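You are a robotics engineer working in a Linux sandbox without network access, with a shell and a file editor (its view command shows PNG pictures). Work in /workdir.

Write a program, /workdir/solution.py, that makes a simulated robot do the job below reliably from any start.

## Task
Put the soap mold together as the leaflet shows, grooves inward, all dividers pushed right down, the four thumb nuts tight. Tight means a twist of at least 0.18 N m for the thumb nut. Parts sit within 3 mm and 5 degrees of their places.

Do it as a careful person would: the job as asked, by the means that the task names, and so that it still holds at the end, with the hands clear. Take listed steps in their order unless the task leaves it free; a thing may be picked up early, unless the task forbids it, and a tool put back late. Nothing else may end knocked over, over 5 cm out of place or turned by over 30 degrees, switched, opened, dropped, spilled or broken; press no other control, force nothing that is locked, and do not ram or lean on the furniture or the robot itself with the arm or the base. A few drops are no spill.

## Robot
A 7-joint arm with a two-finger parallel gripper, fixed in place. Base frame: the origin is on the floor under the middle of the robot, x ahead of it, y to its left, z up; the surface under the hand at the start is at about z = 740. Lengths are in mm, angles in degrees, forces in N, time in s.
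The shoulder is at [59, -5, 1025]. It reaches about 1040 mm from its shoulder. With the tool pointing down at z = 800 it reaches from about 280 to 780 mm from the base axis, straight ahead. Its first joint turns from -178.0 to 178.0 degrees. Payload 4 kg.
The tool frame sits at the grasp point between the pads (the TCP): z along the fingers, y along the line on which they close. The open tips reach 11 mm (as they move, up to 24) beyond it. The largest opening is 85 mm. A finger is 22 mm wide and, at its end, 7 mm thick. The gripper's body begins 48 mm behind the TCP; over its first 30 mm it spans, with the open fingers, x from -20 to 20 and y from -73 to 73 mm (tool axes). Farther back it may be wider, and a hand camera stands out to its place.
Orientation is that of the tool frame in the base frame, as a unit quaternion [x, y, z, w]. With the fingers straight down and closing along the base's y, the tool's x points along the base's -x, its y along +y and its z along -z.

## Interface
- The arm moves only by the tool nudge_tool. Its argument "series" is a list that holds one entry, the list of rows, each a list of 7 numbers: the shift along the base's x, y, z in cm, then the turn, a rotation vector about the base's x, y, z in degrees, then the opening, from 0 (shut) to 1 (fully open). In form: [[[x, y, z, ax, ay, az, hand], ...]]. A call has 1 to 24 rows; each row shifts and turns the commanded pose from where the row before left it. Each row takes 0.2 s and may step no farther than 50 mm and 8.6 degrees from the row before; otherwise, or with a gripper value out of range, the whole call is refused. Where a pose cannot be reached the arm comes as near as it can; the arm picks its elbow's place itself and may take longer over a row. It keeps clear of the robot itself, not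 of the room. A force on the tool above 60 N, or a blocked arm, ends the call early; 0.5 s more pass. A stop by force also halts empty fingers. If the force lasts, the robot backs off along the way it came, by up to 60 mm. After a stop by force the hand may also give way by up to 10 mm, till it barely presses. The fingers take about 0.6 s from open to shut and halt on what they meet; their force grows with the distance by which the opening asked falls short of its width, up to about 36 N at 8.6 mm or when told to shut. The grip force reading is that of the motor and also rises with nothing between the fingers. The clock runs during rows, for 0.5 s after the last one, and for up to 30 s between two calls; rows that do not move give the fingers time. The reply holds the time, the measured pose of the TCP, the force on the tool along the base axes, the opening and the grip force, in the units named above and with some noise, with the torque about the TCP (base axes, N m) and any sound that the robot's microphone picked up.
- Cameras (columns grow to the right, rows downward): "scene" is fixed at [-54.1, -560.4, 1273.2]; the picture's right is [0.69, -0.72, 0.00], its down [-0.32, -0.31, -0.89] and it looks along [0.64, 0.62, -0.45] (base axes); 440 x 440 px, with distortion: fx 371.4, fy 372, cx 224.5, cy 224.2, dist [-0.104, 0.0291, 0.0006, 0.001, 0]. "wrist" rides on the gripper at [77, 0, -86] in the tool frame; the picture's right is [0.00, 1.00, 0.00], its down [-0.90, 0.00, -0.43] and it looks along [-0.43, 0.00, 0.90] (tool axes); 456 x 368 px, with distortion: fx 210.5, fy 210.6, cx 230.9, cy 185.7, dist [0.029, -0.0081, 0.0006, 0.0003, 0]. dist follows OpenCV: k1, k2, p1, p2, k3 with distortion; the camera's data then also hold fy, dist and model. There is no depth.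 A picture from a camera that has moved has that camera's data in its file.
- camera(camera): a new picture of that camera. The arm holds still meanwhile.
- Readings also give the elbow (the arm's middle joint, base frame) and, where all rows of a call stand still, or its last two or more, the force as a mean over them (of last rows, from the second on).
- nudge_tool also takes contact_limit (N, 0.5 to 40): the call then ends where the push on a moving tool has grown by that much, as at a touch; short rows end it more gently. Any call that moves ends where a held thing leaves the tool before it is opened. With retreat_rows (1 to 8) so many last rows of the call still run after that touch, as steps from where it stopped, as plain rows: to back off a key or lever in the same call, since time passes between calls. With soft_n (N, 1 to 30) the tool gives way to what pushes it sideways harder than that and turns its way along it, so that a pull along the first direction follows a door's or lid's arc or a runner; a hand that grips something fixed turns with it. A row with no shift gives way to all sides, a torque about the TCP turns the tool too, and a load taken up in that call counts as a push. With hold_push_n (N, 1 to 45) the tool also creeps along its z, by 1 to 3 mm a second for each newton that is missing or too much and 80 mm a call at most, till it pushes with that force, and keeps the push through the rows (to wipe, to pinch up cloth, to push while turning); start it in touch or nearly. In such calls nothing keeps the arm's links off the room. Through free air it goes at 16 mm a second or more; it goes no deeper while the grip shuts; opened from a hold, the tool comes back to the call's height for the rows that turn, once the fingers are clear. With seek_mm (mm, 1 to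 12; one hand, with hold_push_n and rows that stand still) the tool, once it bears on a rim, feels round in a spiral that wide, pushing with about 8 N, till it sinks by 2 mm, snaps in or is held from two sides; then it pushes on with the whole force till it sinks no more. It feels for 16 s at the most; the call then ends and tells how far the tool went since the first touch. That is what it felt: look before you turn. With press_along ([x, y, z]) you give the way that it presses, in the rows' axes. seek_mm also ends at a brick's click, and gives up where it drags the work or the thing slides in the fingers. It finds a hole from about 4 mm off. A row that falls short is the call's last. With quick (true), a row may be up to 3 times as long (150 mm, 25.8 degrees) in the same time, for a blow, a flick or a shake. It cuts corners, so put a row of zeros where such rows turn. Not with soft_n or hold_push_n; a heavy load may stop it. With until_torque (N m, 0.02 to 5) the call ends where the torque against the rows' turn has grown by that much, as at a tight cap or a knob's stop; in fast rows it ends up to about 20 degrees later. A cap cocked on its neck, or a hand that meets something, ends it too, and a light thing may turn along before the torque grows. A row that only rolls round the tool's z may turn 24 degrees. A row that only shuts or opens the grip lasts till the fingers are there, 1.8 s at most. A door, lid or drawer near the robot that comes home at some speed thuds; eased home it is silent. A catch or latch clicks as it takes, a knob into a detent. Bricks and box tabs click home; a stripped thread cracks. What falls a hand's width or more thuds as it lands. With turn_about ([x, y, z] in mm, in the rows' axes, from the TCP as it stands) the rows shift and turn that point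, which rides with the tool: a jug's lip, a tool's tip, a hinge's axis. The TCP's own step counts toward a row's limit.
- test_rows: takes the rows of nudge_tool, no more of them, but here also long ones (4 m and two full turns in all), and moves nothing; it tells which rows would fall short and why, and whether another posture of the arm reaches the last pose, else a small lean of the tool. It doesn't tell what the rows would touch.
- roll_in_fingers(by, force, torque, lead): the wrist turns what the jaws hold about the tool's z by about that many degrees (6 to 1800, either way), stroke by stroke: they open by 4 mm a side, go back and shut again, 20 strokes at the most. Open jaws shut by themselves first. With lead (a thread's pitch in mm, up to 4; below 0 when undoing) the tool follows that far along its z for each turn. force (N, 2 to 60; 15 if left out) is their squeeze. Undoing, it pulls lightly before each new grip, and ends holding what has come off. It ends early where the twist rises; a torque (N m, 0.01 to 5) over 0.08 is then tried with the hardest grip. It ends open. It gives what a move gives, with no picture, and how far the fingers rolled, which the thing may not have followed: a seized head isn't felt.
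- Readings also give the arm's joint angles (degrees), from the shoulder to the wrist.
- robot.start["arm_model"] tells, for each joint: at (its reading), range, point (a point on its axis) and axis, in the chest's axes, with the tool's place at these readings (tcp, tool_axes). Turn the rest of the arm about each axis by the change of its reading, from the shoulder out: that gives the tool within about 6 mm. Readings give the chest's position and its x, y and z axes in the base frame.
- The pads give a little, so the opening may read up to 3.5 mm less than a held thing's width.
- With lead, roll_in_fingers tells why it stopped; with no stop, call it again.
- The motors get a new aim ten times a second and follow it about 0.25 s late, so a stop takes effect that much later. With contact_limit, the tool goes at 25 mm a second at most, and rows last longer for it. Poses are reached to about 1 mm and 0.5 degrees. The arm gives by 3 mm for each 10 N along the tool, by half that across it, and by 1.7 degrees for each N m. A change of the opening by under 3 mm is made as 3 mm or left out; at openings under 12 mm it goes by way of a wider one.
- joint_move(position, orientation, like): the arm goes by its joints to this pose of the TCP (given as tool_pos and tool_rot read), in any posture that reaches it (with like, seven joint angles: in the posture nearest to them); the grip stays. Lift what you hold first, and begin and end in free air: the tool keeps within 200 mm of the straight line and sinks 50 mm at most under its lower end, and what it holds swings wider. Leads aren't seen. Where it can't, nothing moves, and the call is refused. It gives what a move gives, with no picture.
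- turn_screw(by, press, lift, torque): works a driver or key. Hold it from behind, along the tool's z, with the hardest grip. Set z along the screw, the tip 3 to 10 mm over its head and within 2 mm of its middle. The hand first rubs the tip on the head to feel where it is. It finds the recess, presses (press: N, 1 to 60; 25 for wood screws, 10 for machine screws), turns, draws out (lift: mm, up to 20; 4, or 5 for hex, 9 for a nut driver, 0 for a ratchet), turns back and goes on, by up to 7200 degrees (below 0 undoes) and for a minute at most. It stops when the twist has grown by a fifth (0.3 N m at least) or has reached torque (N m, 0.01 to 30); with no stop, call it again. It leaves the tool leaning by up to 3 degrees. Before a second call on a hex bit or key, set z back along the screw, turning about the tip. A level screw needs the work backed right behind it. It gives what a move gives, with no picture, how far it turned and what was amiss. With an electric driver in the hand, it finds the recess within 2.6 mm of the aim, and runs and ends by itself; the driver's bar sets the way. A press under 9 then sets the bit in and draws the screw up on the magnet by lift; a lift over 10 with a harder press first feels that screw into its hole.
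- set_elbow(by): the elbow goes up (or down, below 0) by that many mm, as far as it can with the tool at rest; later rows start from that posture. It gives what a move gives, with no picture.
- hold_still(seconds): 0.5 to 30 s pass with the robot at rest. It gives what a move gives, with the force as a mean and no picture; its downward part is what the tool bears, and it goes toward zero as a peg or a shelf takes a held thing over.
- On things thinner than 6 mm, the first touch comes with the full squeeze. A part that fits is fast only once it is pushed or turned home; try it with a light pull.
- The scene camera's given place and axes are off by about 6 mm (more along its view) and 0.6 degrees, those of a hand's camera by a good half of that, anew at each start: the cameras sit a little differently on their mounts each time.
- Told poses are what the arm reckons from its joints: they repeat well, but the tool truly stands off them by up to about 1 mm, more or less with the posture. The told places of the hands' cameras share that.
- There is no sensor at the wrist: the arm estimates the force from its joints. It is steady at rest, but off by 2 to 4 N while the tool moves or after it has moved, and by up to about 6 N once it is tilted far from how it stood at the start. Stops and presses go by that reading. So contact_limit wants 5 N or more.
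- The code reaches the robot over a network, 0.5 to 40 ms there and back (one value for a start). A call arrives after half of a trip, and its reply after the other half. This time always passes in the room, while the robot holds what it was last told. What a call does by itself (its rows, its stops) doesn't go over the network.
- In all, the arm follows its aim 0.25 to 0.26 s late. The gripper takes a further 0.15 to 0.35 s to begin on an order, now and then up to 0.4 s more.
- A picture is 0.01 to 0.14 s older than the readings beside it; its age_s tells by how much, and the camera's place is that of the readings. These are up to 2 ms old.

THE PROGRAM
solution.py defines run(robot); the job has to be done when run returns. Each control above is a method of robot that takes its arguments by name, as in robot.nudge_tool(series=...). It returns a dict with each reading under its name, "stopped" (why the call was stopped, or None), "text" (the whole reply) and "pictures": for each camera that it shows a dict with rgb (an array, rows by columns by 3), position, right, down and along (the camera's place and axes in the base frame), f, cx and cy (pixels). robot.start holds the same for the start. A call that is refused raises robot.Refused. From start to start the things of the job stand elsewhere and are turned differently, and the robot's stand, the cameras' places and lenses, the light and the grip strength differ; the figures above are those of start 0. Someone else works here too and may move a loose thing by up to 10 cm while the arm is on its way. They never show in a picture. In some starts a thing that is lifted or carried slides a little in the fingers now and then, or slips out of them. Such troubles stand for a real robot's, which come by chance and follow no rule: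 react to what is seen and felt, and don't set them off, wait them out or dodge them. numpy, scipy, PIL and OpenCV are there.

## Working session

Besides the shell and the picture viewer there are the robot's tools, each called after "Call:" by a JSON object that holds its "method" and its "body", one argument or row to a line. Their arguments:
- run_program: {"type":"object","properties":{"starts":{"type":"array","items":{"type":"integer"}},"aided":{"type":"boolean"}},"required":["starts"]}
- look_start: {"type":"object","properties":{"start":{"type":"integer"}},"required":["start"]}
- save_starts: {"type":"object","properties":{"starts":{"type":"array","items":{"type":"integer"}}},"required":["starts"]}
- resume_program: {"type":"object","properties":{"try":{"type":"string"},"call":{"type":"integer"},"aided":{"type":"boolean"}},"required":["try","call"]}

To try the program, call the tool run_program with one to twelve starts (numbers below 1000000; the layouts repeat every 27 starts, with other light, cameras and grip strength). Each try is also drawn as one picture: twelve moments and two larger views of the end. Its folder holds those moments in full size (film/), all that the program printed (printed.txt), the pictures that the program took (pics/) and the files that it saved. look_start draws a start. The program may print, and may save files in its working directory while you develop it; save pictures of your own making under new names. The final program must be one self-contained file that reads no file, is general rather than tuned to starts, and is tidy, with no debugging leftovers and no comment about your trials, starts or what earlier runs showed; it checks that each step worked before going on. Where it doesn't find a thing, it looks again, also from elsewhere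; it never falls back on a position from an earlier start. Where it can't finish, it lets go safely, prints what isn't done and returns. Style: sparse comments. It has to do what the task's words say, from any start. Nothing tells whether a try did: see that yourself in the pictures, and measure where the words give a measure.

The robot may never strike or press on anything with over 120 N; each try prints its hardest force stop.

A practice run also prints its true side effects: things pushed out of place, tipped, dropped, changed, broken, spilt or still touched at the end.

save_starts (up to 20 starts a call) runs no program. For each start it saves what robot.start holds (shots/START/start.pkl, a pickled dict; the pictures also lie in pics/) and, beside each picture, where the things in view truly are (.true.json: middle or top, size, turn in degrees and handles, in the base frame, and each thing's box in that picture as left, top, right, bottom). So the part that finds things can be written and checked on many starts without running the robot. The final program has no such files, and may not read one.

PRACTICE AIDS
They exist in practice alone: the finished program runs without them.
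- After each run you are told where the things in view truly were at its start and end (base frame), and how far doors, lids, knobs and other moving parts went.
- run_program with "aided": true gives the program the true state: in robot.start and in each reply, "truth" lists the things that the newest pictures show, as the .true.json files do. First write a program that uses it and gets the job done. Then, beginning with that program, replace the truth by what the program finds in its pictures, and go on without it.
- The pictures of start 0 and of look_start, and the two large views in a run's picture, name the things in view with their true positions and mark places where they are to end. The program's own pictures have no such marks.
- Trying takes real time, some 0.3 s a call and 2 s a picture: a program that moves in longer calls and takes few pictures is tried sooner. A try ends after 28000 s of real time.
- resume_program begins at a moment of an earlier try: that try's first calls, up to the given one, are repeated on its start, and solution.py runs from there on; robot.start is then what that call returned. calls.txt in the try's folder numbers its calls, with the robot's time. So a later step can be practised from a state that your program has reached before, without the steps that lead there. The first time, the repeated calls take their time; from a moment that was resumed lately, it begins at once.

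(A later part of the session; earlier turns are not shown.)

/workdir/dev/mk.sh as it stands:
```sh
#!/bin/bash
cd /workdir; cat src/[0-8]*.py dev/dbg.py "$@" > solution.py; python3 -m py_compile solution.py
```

```bash
cd /workdir && cat src/45_grasp.py; sed -n 1,330p src/50_job.py
```

```text
# ---------------------------------------------------------------- grasps and viewpoints

FINGER_HALF_WIDTH = 11.0
TRAVEL_Z = 915.0
NUT_LEANS = (0, 15, 30, 45, 55, -15, -28)


def hand_bulk(opening):
    s, y, tip = Shape('hand', 0, 0, 0), opening / 2, tip_length(opening) - 1
    for side in (-1, 1):
        s.box(-11, 11, *sorted((side * y, side * (y + 7.5))), -50, tip)
        s.box(-11, 11, *sorted((side * y, side * (y + 16))), -50, tip - 16)
        s.box(-20, 20, *sorted((side * y, side * max(52, y + 31))), -80, tip - 38)
    s.box(-20, 20, -52, 52, -80, -48)
    s.box(-46, 46, -46, 46, -200, -78)
    s.box(46, 98, -30, 30, -125, -70)
    return s


def clearance(hand, opening, parts):
    """How near the hand comes to the table and these parts."""
    bulk = Part(hand_bulk(opening), hand)
    corners = apply(hand, [(b[i, 0], b[j, 1], b[1, 2]) for b in bulk.shape.boxes for i in (0, 1) for j in (0, 1)])
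    near = [p for p in parts if gap(hand[:3, 3], p) < 130]
    return min([corners[:, 2].min() - TABLE_Z] + [gap(corners, p).min() for p in near]
               + [gap(apply(p.T, p.shape.points), bulk).min() for p in near])


def grasp(shape, offset, side, lean, depth, skew=0.0):
    """The hand's pose in the part's frame, with the lowest fingertip corner `depth` under its top."""
    a, tip = np.radians(lean), tip_length(shape.width) - 1
    z = shape.height - depth + tip * np.cos(a) + FINGER_HALF_WIDTH * abs(np.sin(a))
    back = np.tan(a) * (z - shape.height + depth / 2)
    return flat(0, 0, 0, side) @ flat(offset, 0, 0, skew) @ aim((-back, 0, z), 0, lean)


def nut_grasp(nut, way, lean, depth):
    """The hand around a nut's head, with the lowest fingertip corner `depth` under the head's middle."""
    a, sign = np.radians(abs(lean)) + 1e-6, np.copysign(1, lean)
    ahead = sign * (min(5 / np.tan(a), 2 * FINGER_HALF_WIDTH * np.cos(a)) - 5 * np.tan(a)) / 2
    corner = apply(nut.T, Z * (COLLAR_H + NUT_H) / 2) - turn(Z * way) @ (ahead, 0, depth)
    return aim(corner, way, lean) @ flat(sign * FINGER_HALF_WIDTH, 0, 1 - tip_length(NUT.width))


def unrest(grip, lean):
    """How far from upright a held nut comes to lie if let go with this lean; on its rim is halfway."""
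    tilt = tilt_of(aim((0, 0, 0), 0, lean) @ grip)
    return (tilt if tilt < 58 else 100 + abs(tilt - 92)) + 0.2 * abs(lean)


def raised(T, z):
    """T lifted to z, and drawn toward the robot as far as the arm's reach demands."""
    T = shifted(T, Z * max(0.0, z - T[2, 3]))
    while norm(wrist_of(T)) > 724:
        T = shifted(T, -5 * unit(wrist_of(T) * [1, 1, 0]))
    return T


def vantage(point, eye_z, mount, leans=(25, 35, 15, 45, 5, 55, -5)):
    """A hand pose from which the camera, at height eye_z, sees the point clear of the fingers."""
    side = 0.6 * heading(point)
    for lean in leans:
        eye = np.r_[point[:2], eye_z] - (eye_z - point[2]) * np.tan(np.radians(lean - 14)) * (turn(Z * side) @ X)
        T = aim((0, 0, 0), side, lean)
        T = shifted(T, eye - T[:3, :3] @ mount[:3, 3])
        if reachable(T):
            return T
    if norm(point[:2]) > 500:
        return raised(aim(np.r_[point[:2], eye_z - 110], side, max(leans)), 0)
    return aim(np.r_[360 * unit(point[:2]), eye_z - 90], side)


# ---------------------------------------------------------------- the mold

class Seat:
    """Where a part belongs on the base.

    rims are the heights over that at which its tips, `tip` from its middle, must find an opening; rest is
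    a place beside the seat where it can be pressed level; lead keeps a tip off the bottom of its groove.
    """

    def __init__(self, shape, place, rest, rims, tip=0.0, lead=0.0):
        self.shape, self.T, self.rest, self.rims, self.tip, self.lead = shape, flat(*place), rest, rims, tip, lead
        self.part = None


def seats():
    top, both = BASE_H + WALL_H, (-1, 1)
    return ([Seat(SIDE, (0, s * STUD_Y, BASE_H, 90 + 90 * s), (12, 0, STUD_TOP - BASE_H), STUD_STEPS - BASE_H, STUD_X)
             for s in both]
            + [Seat(END, (s * END_X, 0, BASE_H, 90 * s), (0, 13, WALL_H), [WALL_H], END.length / 2, 1.2) for s in both]
            + [Seat(LONG, (0, -s * LONG_Y, BASE_H, 90 + 90 * s), (0, STUD_Y - LONG_Y, WALL_H), [WALL_H], LONG.length / 2, 1.0)
               for s in both]
            + [Seat(CROSS, (s * CROSS_X, 0, BASE_H, 90), (6, 12, WALL_H), [WALL_H], CROSS.length / 2, 0.5) for s in (0, -1, 1)]
            + [Seat(BATTEN, (s * STUD_X, 0, top, 90), (0, 65 * s, 0), STUD_STEPS - top, STUD_Y) for s in both]
            + [Seat(NUT, (x, y, top + BATTEN_H), (0, -0.45 * y, 0), [NUT_H]) for x, y in (STUDS[i] for i in (0, 3, 1, 2))])


# offsets (along the part, away from the blocked tip; across it) that are tried in turn
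GROOVE_FEELERS = [(0, 0), (0.8, 0.5), (0.8, -0.5), (1.8, 0), (1, 2), (1, -2), (2.8, 0.5), (2.2, -2), (2.2, 2), (-1, 0), (3.8, 0)]
HOLE_FEELERS = [(0, 0)] + [(r * np.cos(a), r * np.sin(a)) for r, count, first in ((1.3, 6, 0), (2.4, 6, 0.5), (2.6, 6, 0), (3.6, 12, 0.5))
                           for a in (np.argsort(np.arange(count) % 2, kind='stable') + first) * 2 * np.pi / count]
WIGGLES = [(0, 0)] + [(s * b, s * a) for b, a in ((0, 0.6), (0.7, 0), (0, 1.2), (0.7, 0.9), (0.7, -0.9), (1.4, 0))
                      for s in (1, -1)]
# heights over a rim, and offsets, through which a tip is swung until it drops in
SWING = [(2, 0, 0), (2, 0, 0), (-1.2, 0, 0), (-1.7, 0.7, 1.3), (-2, -0.7, 1.3), (-2.3, -0.7, -1.3), (-2.6, 0.7, -1.3),
         (-2.9, 0, 0), (-3.3, 0, 0)]
THREAD_H = 6.0
TORQUE = 0.3


def headroom(shape):
    """The clearance under a carried part that allows for its sliding down in the fingers."""
    return min(shape.height, 32) + 12


class Job:
    def __init__(self, robot):
        self.arm, self.seats = Arm(robot), seats()
        self.board = self.base = None
        self.held = self.grip = self.full_grip = self.origin = None
        self.loose, self.views, self.surveys, self.white = [], [], 0, np.ones(3, np.float32)

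    @property
    def placed(self):
        return [s.part for s in self.seats if s.part]

    @property
    def scene(self):
        return [self.base] + self.placed + self.loose

    def obstacles(self, but=None):
        return [Part(BOARD, self.board), Part(RACKS, self.board), Part(POSTS, self.base.T)] + [
            p for p in self.scene if p is not but]

    def floor(self, xy):
        """The height of the table, the board or the mold at this place."""
        tops = [TABLE_Z]
        for part in [Part(BOARD, self.board), self.base] + self.placed:
            local, boxes = apply(inv(part.T), (*xy, 0))[:2], part.shape.boxes
            tops += list(part.T[2, 3] + boxes[((boxes[:, 0, :2] < local) & (local < boxes[:, 1, :2])).all(1), 1, 2])
        return max(tops)

    # ------------------------------------------------------------ moving and looking

    def go(self, T, z=TRAVEL_Z):
        """To T, over everything on the table."""
        here = self.arm.aimed
        near = norm((T - here)[:2, 3]) < 15 and norm(difference(here, T)[3:]) < 8
        path = [] if near else [raised(A, z) for A in (here, T) if A[2, 3] < z - 1]
        if self.arm.move(*path, T):
            raise Trouble('the arm was stopped on its way')
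        self.check_held()

    def look_at(self, point, eye_z=1000.0):
        if self.board is not None:
            point = apply(self.board, np.clip(apply(inv(self.board), point), (-480, -250, 0), (540, 130, 100)))
        if self.held:
            self.go(vantage(point, eye_z + 70, self.arm.mount, (10, 0)))
        else:
            self.arm.asked = FULL_OPENING
            self.go(vantage(point, eye_z, self.arm.mount))
        return self.look()

    def look(self):
        view = self.arm.look()
        view.soft *= self.white
        if self.held:
            self.held.T = view.hand @ self.grip
            view.carried = [Part(self.held.shape, self.held.T)]
        keep_view(view)  #DBG
        return view

    def find_base(self):
        """Finds the base, and corrects the camera's mount and colours on it."""
        arm = self.arm
        arm.unfold(aim((500, 80, 1020), 0, 25))
        views = [self.look()]
        for y in (None, -150, 330):
            if y is not None:
                views.append(self.look_at(np.array([650, y, BOARD_Z]), 1120))
            bases = []
            for x, y, yaw in Plan(views, BASE, BOARD_Z + BASE_H, WORK_AREA).rectangles(*LINER, 3):
                bases.append(Part(BASE, flat(x, y, BOARD_Z, yaw - 180)))
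                fit(views, bases[-1:], (10, 10, 6, 0.5, 0.5, 5), view_error=FIXED)
                log('    cand', describe(bases[-1]))  #DBG
            self.base = max(bases, key=lambda p: p.support, default=None)
            if self.base and self.base.support > 0.5:
                break
        else:
            raise Trouble('the base is not in sight')
        centre = self.base.T[:3, 3] * [1, 1, 0]
        self.base.T = flat(*centre[:2], BOARD_Z, yaw_of(self.base.T))
        for offset, side, lean in (((-30, -50, 895), 100, 0), ((-100, 0, 900), 0, 30), ((-30, 50, 895), -100, 0),
                                   ((-40, 0, 885), 0, 0)):
            self.go(raised(aim(centre + offset, side, lean), 0), 880)
            views.append(self.look())
        before = arm.mount.copy()  #DBG
        fit(views, [self.base], (20, 20, 0.2, 0.05, 0.05, 10), reaches=(10, 7, 4, 3, 2, 1.5, 1.5),
            mount_error=(4, 4, 4, 0.5, 0.5, 0.5))
        log('base', describe(self.base), 'mount', untwist(inv(before) @ arm.mount))  #DBG
        if self.base.support < 0.55:
            raise Trouble('the base could not be measured')
        self.base.T = flat(*self.base.T[:3, 3], yaw_of(self.base.T))
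        liner = apply(self.base.T, [(x, y, BASE_H) for x in (-70, 0, 70) for y in (-50, 0, 50)])
        self.white = 220 / np.median(np.vstack([v.colours(liner, []) for v in views]), axis=0).astype(np.float32)
        for view in views:
            view.soft *= self.white
        self.views = views

    def survey(self):
        """Looks over the whole table, each time from other places, for the parts that are missing."""
        anchor = flat(*apply(self.base.T, (0, -35, 0))[:2], BOARD_Z, -90) if self.board is None else self.board
        dx, dy = ((0, 0), (45, 60), (-45, -50), (0, 100))[self.surveys % 4]
        views = [] if self.surveys else self.views
        self.surveys += 1
        for x, y in ((215, 0), (410, 30), (110, -135), (-110, -135), (-235, -40), (-400, 30), (-260, 70)):
            views.append(self.look_at(apply(anchor, (x + dx, y + dy, 20)), 1040))
        for shape in (END, LONG, CROSS, SIDE, BATTEN, NUT):
            if shape is SIDE and self.board is None:
                self.board = self.board_under_racks()
                if self.board is None:
                    return
            count = sum(s.shape is shape and not s.part for s in self.seats) - sum(p.shape is shape for p in self.loose)
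            if count > 0:
                self.loose += find(shape, views, self.table_area(), self.scene, self.floor, count)
        for p in self.loose:  #DBG
            log('  loose', describe(p))  #DBG

    def table_area(self):
        if self.board is None:
            return WORK_AREA
        corners = apply(self.board, [(x, y, 0) for x in TABLE_AREA[::2] for y in TABLE_AREA[1::2]])[:, :2]
        return (*np.sort(corners, axis=0)[:2].mean(0), *np.sort(corners, axis=0)[2:].mean(0))

    def board_under_racks(self):
        boards = [flat(*p.T[:2, 3], BOARD_Z, wrap(2 * yaw_of(p.T)) / 2 - 90) @ flat(-slot, 0, 0)
                  for p in self.loose for slot in RACK_SLOTS[p.shape.name]]

        def misfit(T):
            return sum(min(20, *(norm(apply(T, (x, 0, 0))[:2] - p.T[:2, 3]) for x in RACK_SLOTS[p.shape.name]))
                       for p in self.loose)
        return min(boards, key=misfit) if len(self.loose) > 2 else None

    def shift_mold(self, T):
        change = flat(*T[:2, 3], BOARD_Z, yaw_of(T)) @ inv(self.base.T)
        for part in [self.base] + self.placed:
            part.T = change @ part.T

    def drawn_mold(self):
        """The mold so far as one rigid part, with everything exactly in its seat."""
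        return merged([self.base] + [Part(s.shape, self.base.T @ s.T) for s in self.seats if s.part])

    def track_mold(self, views, start=None):
        """Corrects the mold's pose as a whole; tells whether the views bear it out."""
        mold = self.drawn_mold()
        if start is not None:
            mold.T = start
        fit(views, [mold], (5, 5, 0.1, 0.05, 0.05, 2), self.loose, (4, 2.5, 1.5, 1.5))
        log('  track', describe(mold), 'moved', untwist(inv(self.base.T) @ mold.T))  #DBG
        if mold.support > 0.5:
            self.shift_mold(mold.T)
        return mold.support > 0.5

    def search_mold(self, views):
        """Finds the mold anew, by its liner or by the top of a side."""
        area, starts = around(self.base.T[:2, 3], 240), []
        if self.seats[0].part:
            for x, y, yaw in Plan(views, SIDE, BOARD_Z + BASE_H + WALL_H, area).rectangles(SIDE.length, SIDE.width, 4):
                starts += [flat(x, y, BOARD_Z, yaw - 180) @ flat(0, s * STUD_Y, 0) for s in (-1, 1)]
        for x, y, yaw in Plan(views, BASE, BOARD_Z + BASE_H, area).rectangles(*LINER, 2):
            starts.append(flat(x, y, BOARD_Z, yaw - 180))
        molds = [Part(self.drawn_mold().shape, T) for T in starts]
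        for mold in molds:
            fit(views, [mold], (10, 10, 0.5, 0.05, 0.05, 4), reaches=(6, 4, 2.5, 1.5), view_error=FIXED)
            log('    cand', describe(mold))  #DBG
        return bool(molds) and self.track_mold(views, max(molds, key=lambda p: p.support).T)

    def mold_views(self, spread=60, eye_z=1000):
        points = [apply(self.base.T, (x, -10, 60)) for x in (-spread, spread)]
        return [self.look_at(p, eye_z) for p in sorted(points, key=lambda p: norm(p - self.arm.aimed[:3, 3]))]

    def check_mold(self):
        """Measures the mold and each part in it."""
        for spread, eye_z in ((60, 1000), (130, 1060), (30, 1120)):
            views = self.mold_views(spread, eye_z)
            if self.track_mold(views):
                break
            if self.search_mold(views):
                views = self.mold_views()
                if self.track_mold(views):
                    break
        else:
            raise Trouble('the mold is not in sight')
        for seat in self.seats:
            if seat.part:
                seat.part.T = self.base.T @ seat.T
        fit(views, [self.base] + self.placed, [(1, 1, 0.1, 0, 0, 0.3)] + [
            (1, 0.7, 1.5, 0.7, 0.5 * (p.shape is not NUT), 0.3 * (p.shape is not NUT)) for p in self.placed],
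            self.loose, (3, 2, 1.5, 1.5))
        log('   base', describe(self.base))  #DBG
        log('   high', *['%.1f/%.2f' % (self.excess(s), s.part.support) for s in self.seats if s.part])  #DBG

    def excess(self, seat):
        """How far the higher tip of a placed part stands above its seat."""
        T = inv(self.base.T @ seat.T) @ seat.part.T
        return T[2, 3] + abs(T[2, 0]) * seat.shape.length / 2

    def mold_stayed(self, view):
        mold = merged([self.base] + self.placed)
        fit([view], [mold], (5, 5, 0.1, 0.05, 0.05, 2), self.loose, view_error=2 * VIEW_ERROR)
        moved = untwist(inv(self.base.T) @ mold.T)
        log('  stayed', describe(mold), 'moved', moved)  #DBG
        return mold.support > 0.4 and norm(moved[:2]) < 3.5 and abs(moved[5]) < 1

    def inspect(self, part):
        """Measures a loose part from close by; it may have been moved."""
        self.loose.remove(part)
        shape, area = part.shape, self.table_area()
        for eye_z in (985, 985, 1060, 985):
            along, across = part.T[:3, 0] * [1, 1, 0] * 0.15 * shape.length, part.T[:3, 1] * [1, 1, 0] * 35
            if shape is NUT:
                along, across = X * 15, Y * 50
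            points = [middle(part) + s * (along + across) for s in (-1, 1)]
            views = [self.look_at(p, eye_z) for p in sorted(points, key=lambda p: norm(p - self.arm.aimed[:3, 3]))]
            near = refine(part, views, self.scene, self.floor)
            log('  near', describe(near))  #DBG
            if near.support < 0.75:
                others = find(shape, views, np.clip(around(middle(part), 140), area[:2] * 2, area[2:] * 2),
                              self.scene, self.floor, 1)
                near = others[0] if others and others[0].support > near.support + 0.05 else near
            if near.support > 0.4 and not any(overlap(near, p) for p in self.scene):
                settled, part = norm(middle(near) - middle(part)) < 40 and eye_z < 1000, near
                if settled and part.support > 0.52:
                    self.loose.append(part)
                    self.level(part, views)
                    return part, views
        raise Trouble(f'the {shape.name} is not where it was')

    def level(self, part, views):
        """Measures a part that stands squarely on the board or the table with that known."""
        floor = self.floor(middle(part)[:2])
        if tilt_of(part.T) < {NUT: 8, BATTEN: 1.5}.get(part.shape, 2) and abs(part.T[2, 3] - floor) < 3.5:
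            part.T = flat(*middle(part)[:2], floor, yaw_of(part.T))
            part.slack = (4, 4, 0.3, 0.05, 0.05, 2 * (part.shape is not NUT))
        fit(views, [part], part.slack, self.scene, (2.5, 1.5, 1.5))
        log('  level', describe(part), part.slack[2])  #DBG

    # ------------------------------------------------------------ picking and laying down

    def has_room(self, hand):
        """Whether the hand and the wrist stay over the table."""
        ends = apply(inv(self.board), apply(hand, [(0, 0, 0), (0, 0, -WRIST_TO_TCP)]))
        return ends[:, 0].min() > TABLE_AREA[0] + 35 and ends[:, 0].max() < TABLE_AREA[2] and ends[:, 1].max() < TABLE_AREA[3]

    def plan_grasp(self, part, goals):
        """The best grasp of this part that also serves at one of the goals: grasp, opening, goal, skew.

        With no goal the fingers may come askew to the part, which they turn as they shut.
        """
        shape, options = part.shape, []
        offsets = {SIDE: (35, 0, -35), BATTEN: (0, -30, 30, -55, 55)}.get(shape, (0,))
        depths = (8.5, 7, 5.5, 4) if shape is BATTEN else (32, 26, 20)
        leans = (0, 10, 20, -10) if shape is CROSS else (0, 10, 20, 30, 40, 50, -10, -20)
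        skews = (0,) if goals else (0, 15, -15, 28, -28, 40, -40)
        for side, lean, offset, depth, skew, goal in product((0, 180), leans, offsets, depths, skews, goals or [None]):
            G = grasp(shape, offset, side, lean, depth, skew)
            ends = [part.T @ G] + ([goal @ G] if goals else [])
            if all(reachable(shifted(T, Z * z)) for T, top in zip(ends, (45, 90)) for z in (0, top)):
                cost = (abs(lean) * (1 if lean > 0 else 2) + 0.3 * abs(offset - offsets[0]) + 40 * (1 - depth / depths[0])
                        + abs(skew) + sum(0.1 * abs(lean_and_roll(T)[1]) + max(0, norm(wrist_of(T)) - 705) for T in ends))
                options.append((cost, G, goal, skew))
        others, studs = self.obstacles(part), [Part(POSTS, self.base.T)]
        for _, G, goal, skew in sorted(options, key=lambda o: o[0]):
            if self.has_room(part.T @ G) and not (goals and clearance(goal @ G, shape.width + 12, studs) < 4):
                a = np.radians(abs(skew))
                for opening in (shape.width + 2 * FINGER_HALF_WIDTH * np.sin(a)) / np.cos(a) + np.array([16, 9]):
                    if clearance(part.T @ G, opening, others) > 0.7:
                        return G, opening, goal, skew
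        return None

    def plan_nut_grasp(self, nut):
        """A grasp from which the nut can be turned upright, or halfway there: grasp and opening."""
        axis, options = nut.T[:3, 2], []
        ways = range(-90, 91, 15) if abs(axis[2]) > 0.99 else heading(axis) + np.array([0, 180])
        for way, lean in product(ways, NUT_LEANS):
            cost = min(unrest(inv(aim((0, 0, 0), way, lean)) @ nut.T, then) for then in NUT_LEANS) + 0.8 * abs(lean)
            for opening, depth in product((42, 37), (9, 6, 4.5, 3, 1.5)):
                T = nut_grasp(nut, way, lean, depth)
                if reachable(T) and reachable(shifted(T, Z * 45)) and self.has_room(T):
                    options.append((cost + 0.1 * abs(wrap(way)) + 3 * abs(depth - 6 - abs(lean) / 15) - opening, T, opening))
        others = self.obstacles(nut)
        for _, T, opening in sorted(options, key=lambda o: o[0]):
            if clearance(T, opening, others) > 1.7:
                along = unit(np.cross(T[:3, 1], axis))
                nut.T = pose(nut.T[:3, 3], np.c_[along, np.cross(axis, along), axis])
                nut.slack = nut.slack if axis[2] > 0.99 else (2, 2, 2, 2, 2, 0)
                return inv(nut.T) @ T, opening
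        raise Trouble('a nut cannot be reached')
```

```bash
cd /workdir && sed -n 331,900p src/50_job.py; cat dev/dbg.py
```

```text
    def pick(self, part, views, G, opening, skew=0):
        arm, shape = self.arm, part.shape
        arm.asked = max(opening, 50)
        self.go(shifted(part.T @ G, Z * 45))
        view, again = self.look(), Part(shape, part.T)
        fit([view], [again], (2, 2, 0.5, 0.2, 0.2, 0.5), [p for p in self.scene if p is not part], (4, 2.5, 1.5), FIXED)
        log('  above', describe(again))  #DBG
        if again.support < min(0.5, 0.6 * part.support):
            raise Trouble(f'the {shape.name} is not where it was')
        fit(views + [view], [part], part.slack, self.scene, (3, 2, 1.5))
        part.T = arm.T @ inv(view.hand) @ part.T
        log('  found', describe(part))  #DBG
        arm.grip(opening)
        goal = part.T @ G
        if arm.move(shifted(goal, Z * 36), goal, step=12, contact_limit=12):
            raise Trouble(f'the fingers met something beside the {shape.name}')
        arm.grip(0)
        rep(arm, '  gripped', goal)  #DBG
        if not shape.width - 4.2 < arm.opening < (opening - 5 if skew else shape.width + 2.2):
            raise Trouble(f'the fingers missed the {shape.name}')
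        part.T, G = part.T @ flat(0, 0, 0, skew), flat(0, 0, 0, -skew) @ G
        if skew:
            part.T, G = part.T @ flat(0, G[1, 3], 0), shifted(G, -Y * G[1, 3])
        self.loose.remove(part)
        self.held, self.origin, self.full_grip = part, part.T, inv(G)
        # the pads square the part and set it in the middle; only along it and in height is it as it was seen
        self.grip = inv(G) @ twist(untwist(G @ inv(arm.T) @ part.T) * (1, 0, 1, 0, 1, 0))
        arm.slide(Z * 45, step=15)
        self.check_held()

    def check_held(self):
        if self.held and self.arm.opening < max(1.5, self.held.shape.width - 5):
            raise Dropped('a part slipped out of the fingers')

    def release(self, rise=50):
        arm, part = self.arm, self.held
        arm.slide(Z * max(0.0, arm.T[2, 3] - arm.aimed[2, 3] - 1))
        part.T, self.held = arm.T @ self.grip, None
        arm.grip(arm.opening + 12)
        arm.move(raised(arm.aimed, arm.aimed[2, 3] + rise), step=20)
        return part

    def free_places(self, shape, near, others):
        """Poses on the board with room for this shape and the fingers, the best first."""
        deep = int(170 - max(30, 0.4 * shape.length))
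        spots = apply(self.board, [(x, y, 0) for x in range(-410, 411, 10) for y in range(-deep, min(deep, 100) + 1, 10)])
        spine = np.linspace(-0.5, 0.5, 9)[:, None] * (shape.length - shape.width) * self.board[:3, 1] + Z * 8
        room = np.min([gap(spots[:, None] + spine, p).min(1) + 10 * (p.shape is RACKS)
                       for p in others if p.shape is not BOARD], axis=0) - shape.width / 2
        cost = np.linalg.norm(spots - near, axis=1) + 40 * np.maximum(0, 35 - room)
        return [flat(*spots[i], yaw_of(self.board) + 90) for i in np.argsort(cost) if room[i] > 12]

    def lay_down(self, place):
        """Lowers the held part on to a place; a rack's slot is felt for."""
        arm, shape = self.arm, self.held.shape
        self.go(shifted(place, Z * headroom(shape)) @ inv(self.grip))
        for aside in (0, 0.8, -0.8, 1.6, -1.6, 0) if shape.name in RACK_SLOTS else (0,):
            T = place @ flat(0, aside, 0) @ inv(self.grip)
            arm.move(shifted(T, Z * (arm.aimed[2, 3] + 3 * bool(aside) - T[2, 3])))
            arm.move(shifted(T, -Z * 4), step=5, contact_limit=7)
            if arm.T[2, 3] < T[2, 3] + 6:
                break
        rep(arm, '  laid down', T)  #DBG
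        part = self.release(headroom(shape) + 6)
        part.T = place
        self.loose.append(part)

    def put_back(self, near=None, keep_clear=()):
        """Frees the hand: the held part goes back to its rack, or on to a free place."""
        shape, near = self.held.shape, self.origin[:3, 3] if near is None else near
        if shape.name in RACK_SLOTS:
            return self.lay_down(self.origin)
        turns, others = [pose(), HALF_TURN], self.obstacles() + list(keep_clear)
        if shape is NUT:
            hand = aim((0, 0, 0), 0, min(NUT_LEANS, key=lambda lean: unrest(self.grip, lean)))
            nut = hand @ self.grip
            lowest = min(apply(nut, NUT.points)[:, 2].min(),
                         apply(hand, [(x, 0, tip_length(NUT.width)) for x in (-11, 11)])[:, 2].min() - 1)
            nut = shifted(nut, -np.r_[apply(nut, Z * NUT_H / 2)[:2], lowest])
            turns = [flat(0, 0, 0, way) @ nut for way in (0, 40, -40)]
            log('  lay nut', tilt_of(nut), tilt_of(hand))  #DBG
        for place in self.free_places(shape, near, others):
            for T in (place @ R for R in turns):
                hand = T @ inv(self.grip)
                if (all(reachable(shifted(hand, Z * z), 705) for z in (0, 110))
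                        and clearance(shifted(hand, Z * 4), shape.width + 12, others) > 3):
                    return self.lay_down(T)
        self.lay_down(self.origin)

    def set_aside(self, nut, views, keep_clear=()):
        """Lays a nut flat on a free place."""
        self.pick(nut, views, *self.plan_nut_grasp(nut))
        self.put_back(None, keep_clear)

    def pull_needed(self):
        """How far the mold has to come toward the robot for the hand to stand upright over every stud."""
        for pull in range(0, 250, 2):
            studs = apply(self.base.T, [(x, y - pull, STUD_TOP + 40) for x, y in STUDS])
            if (all(norm(wrist_of(aim(p))) < (724 if pull == 0 else 719) for p in studs)
                    and apply(inv(self.board), studs)[:, 1].max() < (145 if pull == 0 else 130)):
                return pull
        raise Trouble('the mold stands out of reach')

    def bring_near(self):
        pull, arm = self.pull_needed(), self.arm
        if not pull:
            return
        swept = Part(BASE, self.base.T @ flat(0, -pull, 0))
        log('pull', pull)  #DBG
        for _ in range(8):
            nuts = [p for p in self.loose if p.shape is NUT and gap(middle(p), swept) < NUT_R + 14]
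            if not nuts:
                break
            self.set_aside(*self.inspect(nuts[0]), [swept])
        self.check_mold()
        side = self.seats[0].part
        T = min((side.T @ grasp(SIDE, CROSS_X / 2, way, 0, 22) for way in (0, 180)), key=lambda T: abs(lean_and_roll(T)[1]))
        arm.asked = SIDE.width + 18
        self.go(shifted(T, Z * 40))
        if arm.move(T, step=12, contact_limit=12):
            raise Trouble('the fingers met something beside the near side')
        arm.grip(0)
        start = arm.T
        arm.slide(-self.base.T[:3, 1] * (pull + 1), step=6)
        rep(arm, '  pulled', arm.aimed)  #DBG
        self.shift_mold(shifted(self.base.T, (arm.T - start)[:3, 3] * [1, 1, 0]))
        arm.move(arm.T)
        arm.grip(SIDE.width + 18)
        arm.slide(Z * 50, step=20)
        self.check_mold()

    # ------------------------------------------------------------ seating

    def aim_of(self, seat, like):
        """The seat's pose, taken from the parts that it engages, and turned the way of `like`."""
        T = self.base.T @ seat.T
        holders = {END: (SIDE, [(s * END_X, 5, 0) for s in (-1, 1)]), LONG: (END, [(s * LONG_Y, 1.5, 0) for s in (-1, 1)]),
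                   CROSS: (LONG, [(s * CROSS_X, 0, 0) for s in (-1, 0, 1)])}
        if seat.shape in holders:
            shape, marks = holders[seat.shape]
            a, b = (min(apply(p.T, np.add(marks, Z * 0.8 * WALL_H)), key=lambda w: norm(w - T[:3, 3]))
                    for p in self.placed if p.shape is shape)
            skew = wrap(2 * (heading(b - a) - yaw_of(T))) / 2
            T = flat(*(a + b)[:2] / 2, T[2, 3], yaw_of(T) + skew * (0.3 if seat.shape is CROSS else 1))
        if seat.shape is SIDE:
            T = T @ flat(0, -0.3, 0)
        if seat.shape is NUT:
            return flat(*T[:3, 3], heading(T[:3, 3] - SHOULDER))
        return T if T[:3, 0] @ like[:3, 0] > 0 else T @ HALF_TURN

    def rest_of(self, seat, goal):
        return shifted(goal, (self.base.T @ seat.T)[:3, :3] @ seat.rest)

    def hover(self, seat, like):
        """Brings the held part over its rest and checks that the mold is there; gives the seat's pose."""
        for _ in range(4):
            goal = self.aim_of(seat, like)
            if not reachable(shifted(goal, Z * (seat.rims[0] + 5)) @ inv(self.grip), 732):
                raise Trouble('the mold has been moved out of reach')
            T = shifted(self.rest_of(seat, goal), Z * headroom(seat.shape)) @ inv(self.grip)
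            self.go(raised(T, 0), max(TRAVEL_Z, T[2, 3]))
            view = self.look()
            log('   true', truth_of(TRUE_NAME[seat.shape], self.held.T[:3, 3]), 'mine', middle(self.held))  #DBG
            if self.mold_stayed(view):
                return goal
            self.check_mold()
        raise Trouble('the mold keeps moving')

    def pinch(self):
        """The middle of the pads' hold, in the held part's frame."""
        shape, hand = self.held.shape, inv(self.grip)
        z = shape.height - min(16, shape.height / 2)
        return hand[:3, 3] + hand[:3, 2] * (z - hand[2, 3]) / hand[2, 2]

    def pivot(self, angle):
        """Takes into account that the held part has turned between the pads."""
        self.grip = self.grip @ pose(self.pinch(), turn(Y * angle)) @ pose(-self.pinch())

    def settle(self, rest):
        """Presses the held part level on a rest, which tells how it sits in the fingers; mends a slid grip."""
        arm, shape = self.arm, self.held.shape
        for _ in range(3):
            T = rest @ inv(self.grip)
            arm.move(shifted(T, Z * min(arm.aimed[2, 3] - T[2, 3], headroom(shape) - 5)))
            touched = arm.move(shifted(T, -Z * 10), step=5, contact_limit=10)
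            self.check_held()
            if not touched:
                return False
            arm.slide(-Z * 6, step=3)
            x = untwist(inv(arm.T @ self.grip) @ rest)
            self.pivot(x[4])
            self.grip = self.grip @ flat(0, 0, rest[2, 3] - (arm.T @ self.grip)[2, 3])
            slid = (inv(self.grip) - inv(self.full_grip))[2, 3]
            log('   settle', x, 'slid %.1f' % slid, 'F', arm.force)  #DBG
            arm.move(shifted(arm.T, -Z * 0.5))
            if -3.5 < slid < min(10, shape.height / 3):
                arm.slide(Z * 5)
                return True
            arm.grip(max(shape.width + 6, 12.5))
            arm.slide(-Z * (slid - 1), step=5, contact_limit=8)
            arm.grip(0)
            self.grip = self.grip @ flat(0, 0, rest[2, 3] - (arm.T @ self.grip)[2, 3])
            log('   REGRIP', arm.opening)  #DBG
            self.check_held()
            arm.slide(Z * 5)
        return False

    def straighten(self):
        """Levels the held part lengthwise on the near side's top."""
        rests = [self.base.T @ flat(0, -STUD_Y, BASE_H + WALL_H, yaw) for yaw in (0, 180)]
        rest = min(rests, key=lambda T: abs(lean_and_roll(T @ inv(self.grip))[1]))
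        self.go(shifted(rest, Z * headroom(self.held.shape)) @ inv(self.grip))
        return self.settle(rest)

    def lags(self, tip):
        """How much higher than commanded the held part's two tips are."""
        tips = apply(self.grip, [(tip, 0, 0), (-tip, 0, 0)])
        return (apply(self.arm.T, tips) - apply(self.arm.aimed, tips))[:, 2]

    def height_over(self, goal):
        return (self.arm.T @ self.grip)[2, 3] - goal[2, 3]

    def feel_in(self, seat, goal, first):
        """Feels one tip after the other past each rim and pushes the part home; tells whether it went."""
        arm, tip = self.arm, seat.tip
        along, across, heights = 0.0, np.zeros(2), np.full(2, seat.rims[0] + 4.0)

        def hand(dx=0.0, dy=0.0):
            slope = np.degrees(np.array([0, heights[1] - heights[0], across[0] - across[1]]) / (2 * tip))
            return goal @ pose((along + dx, across.mean() + dy, heights.mean()), turn(slope)) @ inv(self.grip)

        def passes(i, rim, path):
            for moves in (SWING, [(-min(6.0, rim - 1), 0, 0)]):
                for height, dx, dy in moves:
                    heights[i] = rim + height
                    path.append(hand(dx, dy))
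                arm.follow(path)
                path, lag = [], self.lags(tip)[i]
                log('    feel', rim, i, height, np.array([along, across[i]]), 'lag', self.lags(tip), 'F', arm.force)  #DBG
                if lag > 1.6:
                    lever_arm, yielded = (1 - 2 * i) * tip - self.pinch()[0], max(0.0, -height - lag - 0.6)
                    self.pivot(-np.degrees(0.7 * yielded * lever_arm / max(abs(lever_arm), tip) ** 2))
                    return False
            return True

        arm.move(shifted(arm.aimed, Z * max(0.0, hand()[2, 3] - arm.aimed[2, 3])), hand(), step=15)
        for rim in seat.rims:
            heights[:] = rim + 2.5
            if arm.move(hand(), step=5, contact_limit=10):
                return False
            for i in (first, 1 - first):
                away = 2 * i - 1
                centre = (along + seat.lead * away * (1 + (i != first)), across[i])
                for back, aside in GROOVE_FEELERS if seat.lead else HOLE_FEELERS:
                    heights[i] = rim + 2
                    lifted = hand()
                    along, across[i] = centre[0] + back * away, centre[1] + aside
                    if passes(i, rim, [lifted]):
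                        break
                else:
                    return False
            along -= seat.lead * away
            heights[:] = max(rim - 9, 1)
            arm.follow([hand()])
            heights[:] = max(rim - 12, 1)
            arm.follow([hand()])
            log('    step %.1f' % heights[0], 'lag', self.lags(tip), 'F', arm.force)  #DBG
            if self.lags(tip).max() > 2.6:
                return False
        centre = (along, across.copy())
        for back, aside in WIGGLES if seat.shape is CROSS else WIGGLES[:4]:
            heights[:] = self.height_over(goal) + 2 * bool(back or aside)
            along, across = centre[0] + back, centre[1] + aside
            arm.follow([hand()] * 2)
            heights[:] = -4
            arm.move(hand(), step=3, contact_limit=11)
            log('    sink', (back, aside), 'level %.1f' % self.height_over(goal), 'lag', self.lags(tip), 'F', arm.force)  #DBG
            if self.height_over(goal) < 3:
                arm.move(shifted(arm.T, -Z * 10), step=3)
                log('    press', 'level %.1f' % self.height_over(goal), 'lag', self.lags(tip), 'F', arm.force)  #DBG
                if self.height_over(goal) < 1.5:
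                    return True
        return False

    def feel_on(self, seat, goal):
        """Feels the held nut over the stud's tip and down to the thread; tells whether it went."""
        arm, rim = self.arm, seat.rims[0]

        def hand(offset, height):
            return goal @ flat(*offset, height) @ inv(self.grip)

        last = (0, 0)
        arm.move(shifted(arm.aimed, Z * (rim + 4 - self.height_over(goal))), hand(last, rim + 4), step=15)
        for offset in HOLE_FEELERS:
            arm.follow([hand(last, rim + 2)] + [hand(offset, rim + z) for z in (2, 2, -1, -4)])
            last = offset
            log('    feel nut', np.array(offset), 'level %.1f' % self.height_over(goal), 'F', arm.force)  #DBG
            if self.height_over(goal) < rim - 2.2:
                arm.move(hand(offset, THREAD_H - 3), step=2)
                log('    thread', 'level %.1f' % self.height_over(goal), 'F', arm.force)  #DBG
                if self.height_over(goal) < THREAD_H + 2:
                    return True
        return False

    def insert(self, seat, like):
        """Brings the held part into its seat, a nut only on to its thread; gives the seat's pose."""
        for attempt in range(4):
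            level = attempt > 0 and seat.shape in (END, CROSS) and self.straighten()
            goal = self.hover(seat, like)
            first = (attempt + ((goal @ inv(self.grip))[:3, 0] @ goal[:3, 0] < 0)) % 2
            if level or self.settle(self.rest_of(seat, goal)):
                if self.feel_on(seat, goal) if seat.shape is NUT else self.feel_in(seat, goal, int(first)):
                    return goal
            self.look()  #DBG
            log('   FAILED', truth_of(TRUE_NAME[seat.shape], self.held.T[:3, 3]), 'mine', middle(self.held))  #DBG
            self.check_held()
            self.arm.slide(Z * (seat.rims[0] + 25 - self.height_over(goal)), step=8)
            self.check_mold()
        raise Trouble(f'the {seat.shape.name} does not go in')

    def press_down(self, seat):
        """Presses on a placed part with the fingertips; gives how far it still stands above its seat."""
        arm, shape, excess = self.arm, seat.shape, []
        arm.asked = 0.0
        for x in (0,) if shape is NUT else (-0.3 * shape.length, 0.3 * shape.length):
            top = apply(self.base.T @ seat.T, (x, 0, shape.height))
            T = aim(top + Z * (tip_length(0) - 1), heading(top))
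            self.go(raised(shifted(T, Z * 30), 0), 890)
            arm.move(shifted(T, -Z * 5), step=5, contact_limit=10)
            arm.slide(-Z * 8, step=3)
            excess.append(arm.T[2, 3] - T[2, 3])
            arm.slide(Z * 35)
        log('  PRESS', shape.name, np.array(excess))  #DBG
        return max(excess)

    def verify(self, newest):
        """Presses down whatever looks high; the newest part counts as loose again if it stays so."""
        self.check_mold()
        for seat in self.seats:
            if seat.part and seat.shape is not NUT and (
                    self.excess(seat) > 2 or seat.part.support < 0.5 if seat is newest else self.excess(seat) > 3.5):
                if self.press_down(seat) > 2 and seat is newest:
                    self.loose.append(seat.part)
                    seat.part = None
                    raise Trouble(f'the {seat.shape.name} is not right down')

    # ------------------------------------------------------------ nuts

    def nut_hand(self, seat, height):
        """The hand around a nut that is this high over its seat, with the fingertips clear of the batten."""
        p = np.r_[seat.part.T[:2, 3], (self.base.T @ seat.T)[2, 3] + height + 6 + tip_length(NUT.width) - 1]
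        return aim(p, heading(p - SHOULDER))

    def screw(self, seat, height):
        """Runs the nut between the fingers down from this height; tells whether it came tight at the bottom."""
        arm, tight = self.arm, False
        while height > -2 and not tight:
            rolled, tight = arm.roll(720, TORQUE)
            height -= max(rolled, 36) / 360
            if arm.reading['stopped']:
                break
            arm.slide(Z * (self.nut_hand(seat, max(0.0, height)) - arm.aimed)[2, 3])
        log('  screwed', height, tight)  #DBG
        arm.move(raised(arm.aimed, arm.aimed[2, 3] + 40), step=20)
        return tight and height < 1.5

    def tighten(self, seat):
        """Feels whether a nut is on its stud, right down and tight, and makes it so."""
        arm = self.arm
        for attempt in range(4):
            height = max(0.0, self.press_down(seat))
            arm.asked = NUT.width + 14
            T = self.nut_hand(seat, height)
            self.go(shifted(T, Z * 25), 890)
            if arm.move(T, step=8, contact_limit=10):
                raise Trouble('the fingers met something beside a nut')
            arm.grip(0)
            if arm.opening < NUT.width - 6:
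                seat.part = None
                raise Dropped('a nut is not on its stud')
            if attempt > 1 and height > 2:
                height -= arm.roll(-432, 2 * TORQUE)[0] / 360
            if self.screw(seat, height):
                return
        raise Trouble('a nut does not come tight')

    # ------------------------------------------------------------ steps

    def next_loose(self, seat):
        for _ in range(3):
            parts = [p for p in self.loose if p.shape is seat.shape]
            if parts and self.board is not None:
                goal = self.base.T @ seat.T
                return min(parts, key=lambda p: norm(p.T[:3, 3] - goal[:3, 3])
                           + 1000 * (p.shape is END and p.T[:3, 0] @ goal[:3, 0] < 0))
            self.survey()
        raise Trouble(f'no {seat.shape.name} is in sight')

    def fetch(self, seat):
        """Picks up a part for this seat; gives the pose in which it is to go there."""
        part, goal = self.next_loose(seat), self.base.T @ seat.T
        goals = [goal] if seat.shape in (SIDE, END) else [goal, goal @ HALF_TURN]
        for _ in range(4):
            part, views = self.inspect(part)
            if part.shape is NUT:
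                self.pick(part, views, *self.plan_nut_grasp(part))
                if unrest(self.grip, 0) < 2.5:
                    return goal
                self.put_back()
                continue
            plan = self.plan_grasp(part, goals) or part.shape in (SIDE, BATTEN) and self.plan_grasp(part, [])
            if not plan:
                break
            G, opening, way, skew = plan
            log('  plan', untwist(G @ inv(aim((0, 0, 0)))), opening, skew, way is None)  #DBG
            self.pick(part, views, G, opening, skew)
            if way is not None:
                return way
            self.put_back(goal[:3, 3])
        raise Trouble(f'the {seat.shape.name} cannot be reached')

    def fill(self, seat):
        if self.seats[0].part:
            self.bring_near()
        goal = self.insert(seat, self.fetch(seat))
        if seat.shape is NUT:
            seat.part, self.held = self.held, None
            seat.part.T = goal
            keep_job(self, 'nut')  #DBG
            if not self.screw(seat, THREAD_H):
                self.check_mold()
                self.tighten(seat)
        else:
            seat.part = self.release()
            seat.part.T = goal
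        self.verify(seat)

    def recover(self, trouble):
        """Frees the hand and lifts it clear."""
        arm = self.arm
        if isinstance(trouble, Dropped):
            self.held = None
        if self.held:
            self.put_back()
        arm.grip(max(arm.asked, arm.opening + 10))
        arm.move(raised(arm.aimed, TRAVEL_Z), step=20)
        self.check_mold()

    def run(self):
        self.find_base()
        self.survey()
        self.assemble()

    def assemble(self):
        """Fills the seats in their order and then goes over the nuts once more."""
        unchecked, troubles, trouble = [s for s in self.seats if s.shape is NUT], {}, None
        while unchecked:
            seat = next((s for s in self.seats if not s.part), unchecked[0])
            log('=== seat', self.seats.index(seat), seat.shape.name, 'call', self.arm.robot.calls)  #DBG
            keep_job(self, '%d_%d' % (self.seats.index(seat), self.arm.robot.calls))  #DBG
            try:
                if trouble:
                    self.recover(trouble)
                    trouble = None
                if seat.part:
                    self.bring_near()
                    self.tighten(seat)
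                    self.check_mold()
                    unchecked.remove(seat)
                else:
                    self.fill(seat)
            except Trouble as error:
                log('RETRY', error)  #DBG
                trouble, troubles[seat] = error, troubles.get(seat, 0) + 1
                if troubles[seat] > 6:
                    raise


def run(robot):
    robot = Spy(robot)  #DBG
    job = Job(robot)
    try:
        job.run()
        print('Done. cpu %d' % time.process_time())
    except Trouble as trouble:
        log('TROUBLE', trouble)  #DBG
        print(f'Not done: {trouble}.', sum(bool(s.part) for s in job.seats), 'cpu %d' % time.process_time())

import pickle,time
cv2.setNumThreads(1)
np.set_printoptions(precision=2,suppress=True,linewidth=250)
SPY=[None];LOGF=[None]
class Spy:
    def __init__(s,robot): s.r=robot;s.start=robot.start;s.calls=0;s.t=robot.start['time_s'];s.truth=robot.start.get('truth');s.n=0;s.Refused=robot.Refused;SPY[0]=s
    def __getattr__(s,k):
        f=getattr(s.r,k)
        def g(**kw):
            r=f(**kw);s.calls+=1;s.t=r.get('time_s',s.t)
            if k=='camera': s.truth=r.get('truth')
            if r.get('sound'): log('   SOUND',r['sound'])
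            if r.get('stopped') and 'contact_limit' not in kw: log('   STOP',r['stopped'])
            return r
        return g
def log(*a):
    if SPY[0] is None:
        if LOGF[0]: print(*a)
        return
    if LOGF[0] is None: LOGF[0]=open('log.txt','w')
    print('%4d'%SPY[0].t,*a,file=LOGF[0],flush=True)
def keep_view(v):
    s=SPY[0];s.n+=1
    pickle.dump(dict(jpg=cv2.imencode('.png',v.rgb.astype(np.uint8))[1],hand=v.hand,mount=v.mount.copy(),focal=v.focal,centre=v.centre,dist=v.dist,gripper=v.gripper.boxes,white=getattr(v,'soft').mean((0,1))/v.rgb.mean((0,1)),carried=[(p.shape.name,p.T) for p in v.carried],truth=s.truth,call=s.calls),open('v%03d.pkl'%s.n,'wb'))
    log('      view',s.n,'call',s.calls)
SH={'mold base':BASE,'grooved side':SIDE,'mold end':END,'long divider':LONG,'cross divider':CROSS,'clamp batten':BATTEN,'thumb nut':NUT}
def describe(p):
    R=turn(-Z*yaw_of(p.T))@p.T[:3,:3];s='%s %s yaw %.2f rp %s sup %.2f/%d'%(p.shape.name,np.round(p.T[:3,3],1),yaw_of(p.T),np.round(rotvec(R)[:2],1),p.support,p.seen)
    tr=[t for t in (SPY[0] and SPY[0].truth or []) if SH.get(t['name']) is p.shape or (t['name']=='mold base' and p.shape.name=='mold')]
    if tr:
        c=apply(p.T,(0,0,44 if p.shape.name in('mold','base') else p.shape.height/2));t=min(tr,key=lambda t:norm(c-t['centre']))
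        s+=' | true d %s yaw %d tilt %d'%(np.round(c-t['centre'],1),t['yaw'],t['tilt'])
    return s
def show(p,tag=''): print(tag,describe(p))
def rep(a,tag,goal=None):
    r=a.reading
    e='' if goal is None else 'err %s %s'%(a.T[:3,3]-goal[:3,3],rotvec(a.T[:3,:3]@goal[:3,:3].T))
    log(tag,a.T[:3,3],e,'F',r['contact_force'],r['ft_torque'],'w',r['grip_width'],r['gripper_force'],r['stopped'] or '')
def truth_parts(tr):
    out=[]
    for t in tr:
        if t['name'] in SH:
            s=SH[t['name']];c=t['centre']
            out.append(Part(s,flat(c[0],c[1],t['foot_top_z'][0] if t['tilt']==0 else c[2]-s.height/2,t['yaw']+(90 if s is BATTEN else 0))))
    return out
def truth_of(name,p):
    tr=[t for t in (SPY[0].truth or []) if t['name']==name]
    return min(tr,key=lambda t:norm(np.array(t['centre'])-p)) if tr else None
SHAPES={s.name:s for s in (BOARD,BASE,SIDE,END,LONG,CROSS,BATTEN,NUT)}
def keep_job(j,tag):
    P=lambda p:None if p is None else (p.shape.name,p.T,p.slack)
    pickle.dump(dict(board=j.board,white=j.white,origin=j.origin,full_grip=j.full_grip,base=P(j.base),held=P(j.held),grip=j.grip,loose=[P(p) for p in j.loose],seats=[P(s.part) for s in j.seats],mount=j.arm.mount,aimed=j.arm.aimed,asked=j.arm.asked,call=SPY[0].calls),open('job_%s.pkl'%tag,'wb'))
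def load_job(j,d):
    def P(x):
        if x is None: return None
        p=Part(SHAPES[x[0]],np.array(x[1]));p.slack=x[2];return p
    j.board,j.base,j.held=d['board'],P(d['base']),P(d['held']);j.white,j.origin,j.full_grip=d['white'],d['origin'],d['full_grip'];j.grip=d['grip'];j.loose=[P(x) for x in d['loose']];j.surveys=1
    for s,x in zip(j.seats,d['seats']): s.part=P(x)
    j.arm.mount,j.arm.aimed,j.arm.asked=d['mount'],d['aimed'],d['asked'];SPY[0].calls=d['call']
TRUE_NAME={v:k for k,v in SH.items()}
```

```bash
cd /workdir && dev/mk.sh && (python3 -m pyflakes solution.py 2>&1 | head -20); ls -t dev | head -30; ls runs | tail -20; nproc; free -g; df -h . | tail -1
```

```text
python3.13: No module named pyflakes
dbg.py
t16.py
t15.py
crop.py
t14.py
t13.py
t12.py
sub.py
env.py
t11.py
t10.py
t9.py
t8.py
st.py
t7.py
vw.py
t6.py
t5.py
t4.py
t3.py
e6.py
e5.py
a4.py
e4.py
last.sh
mk.sh
e3.py
t2.py
draw.py
t1.py
010_start8
010_start9
011_start11
011_start6
011_start9
012_start11
012_start19
012_start4
012_start6
012_start9
013_start1
013_start11
013_start19
013_start4
013_start6
013_start9
014_start10
014_start22
014_start6
014_start7
2
               total        used        free      shared  buff/cache   available
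Mem:               3           0           3           0           0           3
Swap:              0           0           0
/dev/vda        252G  2.2G   79G   3% /
```

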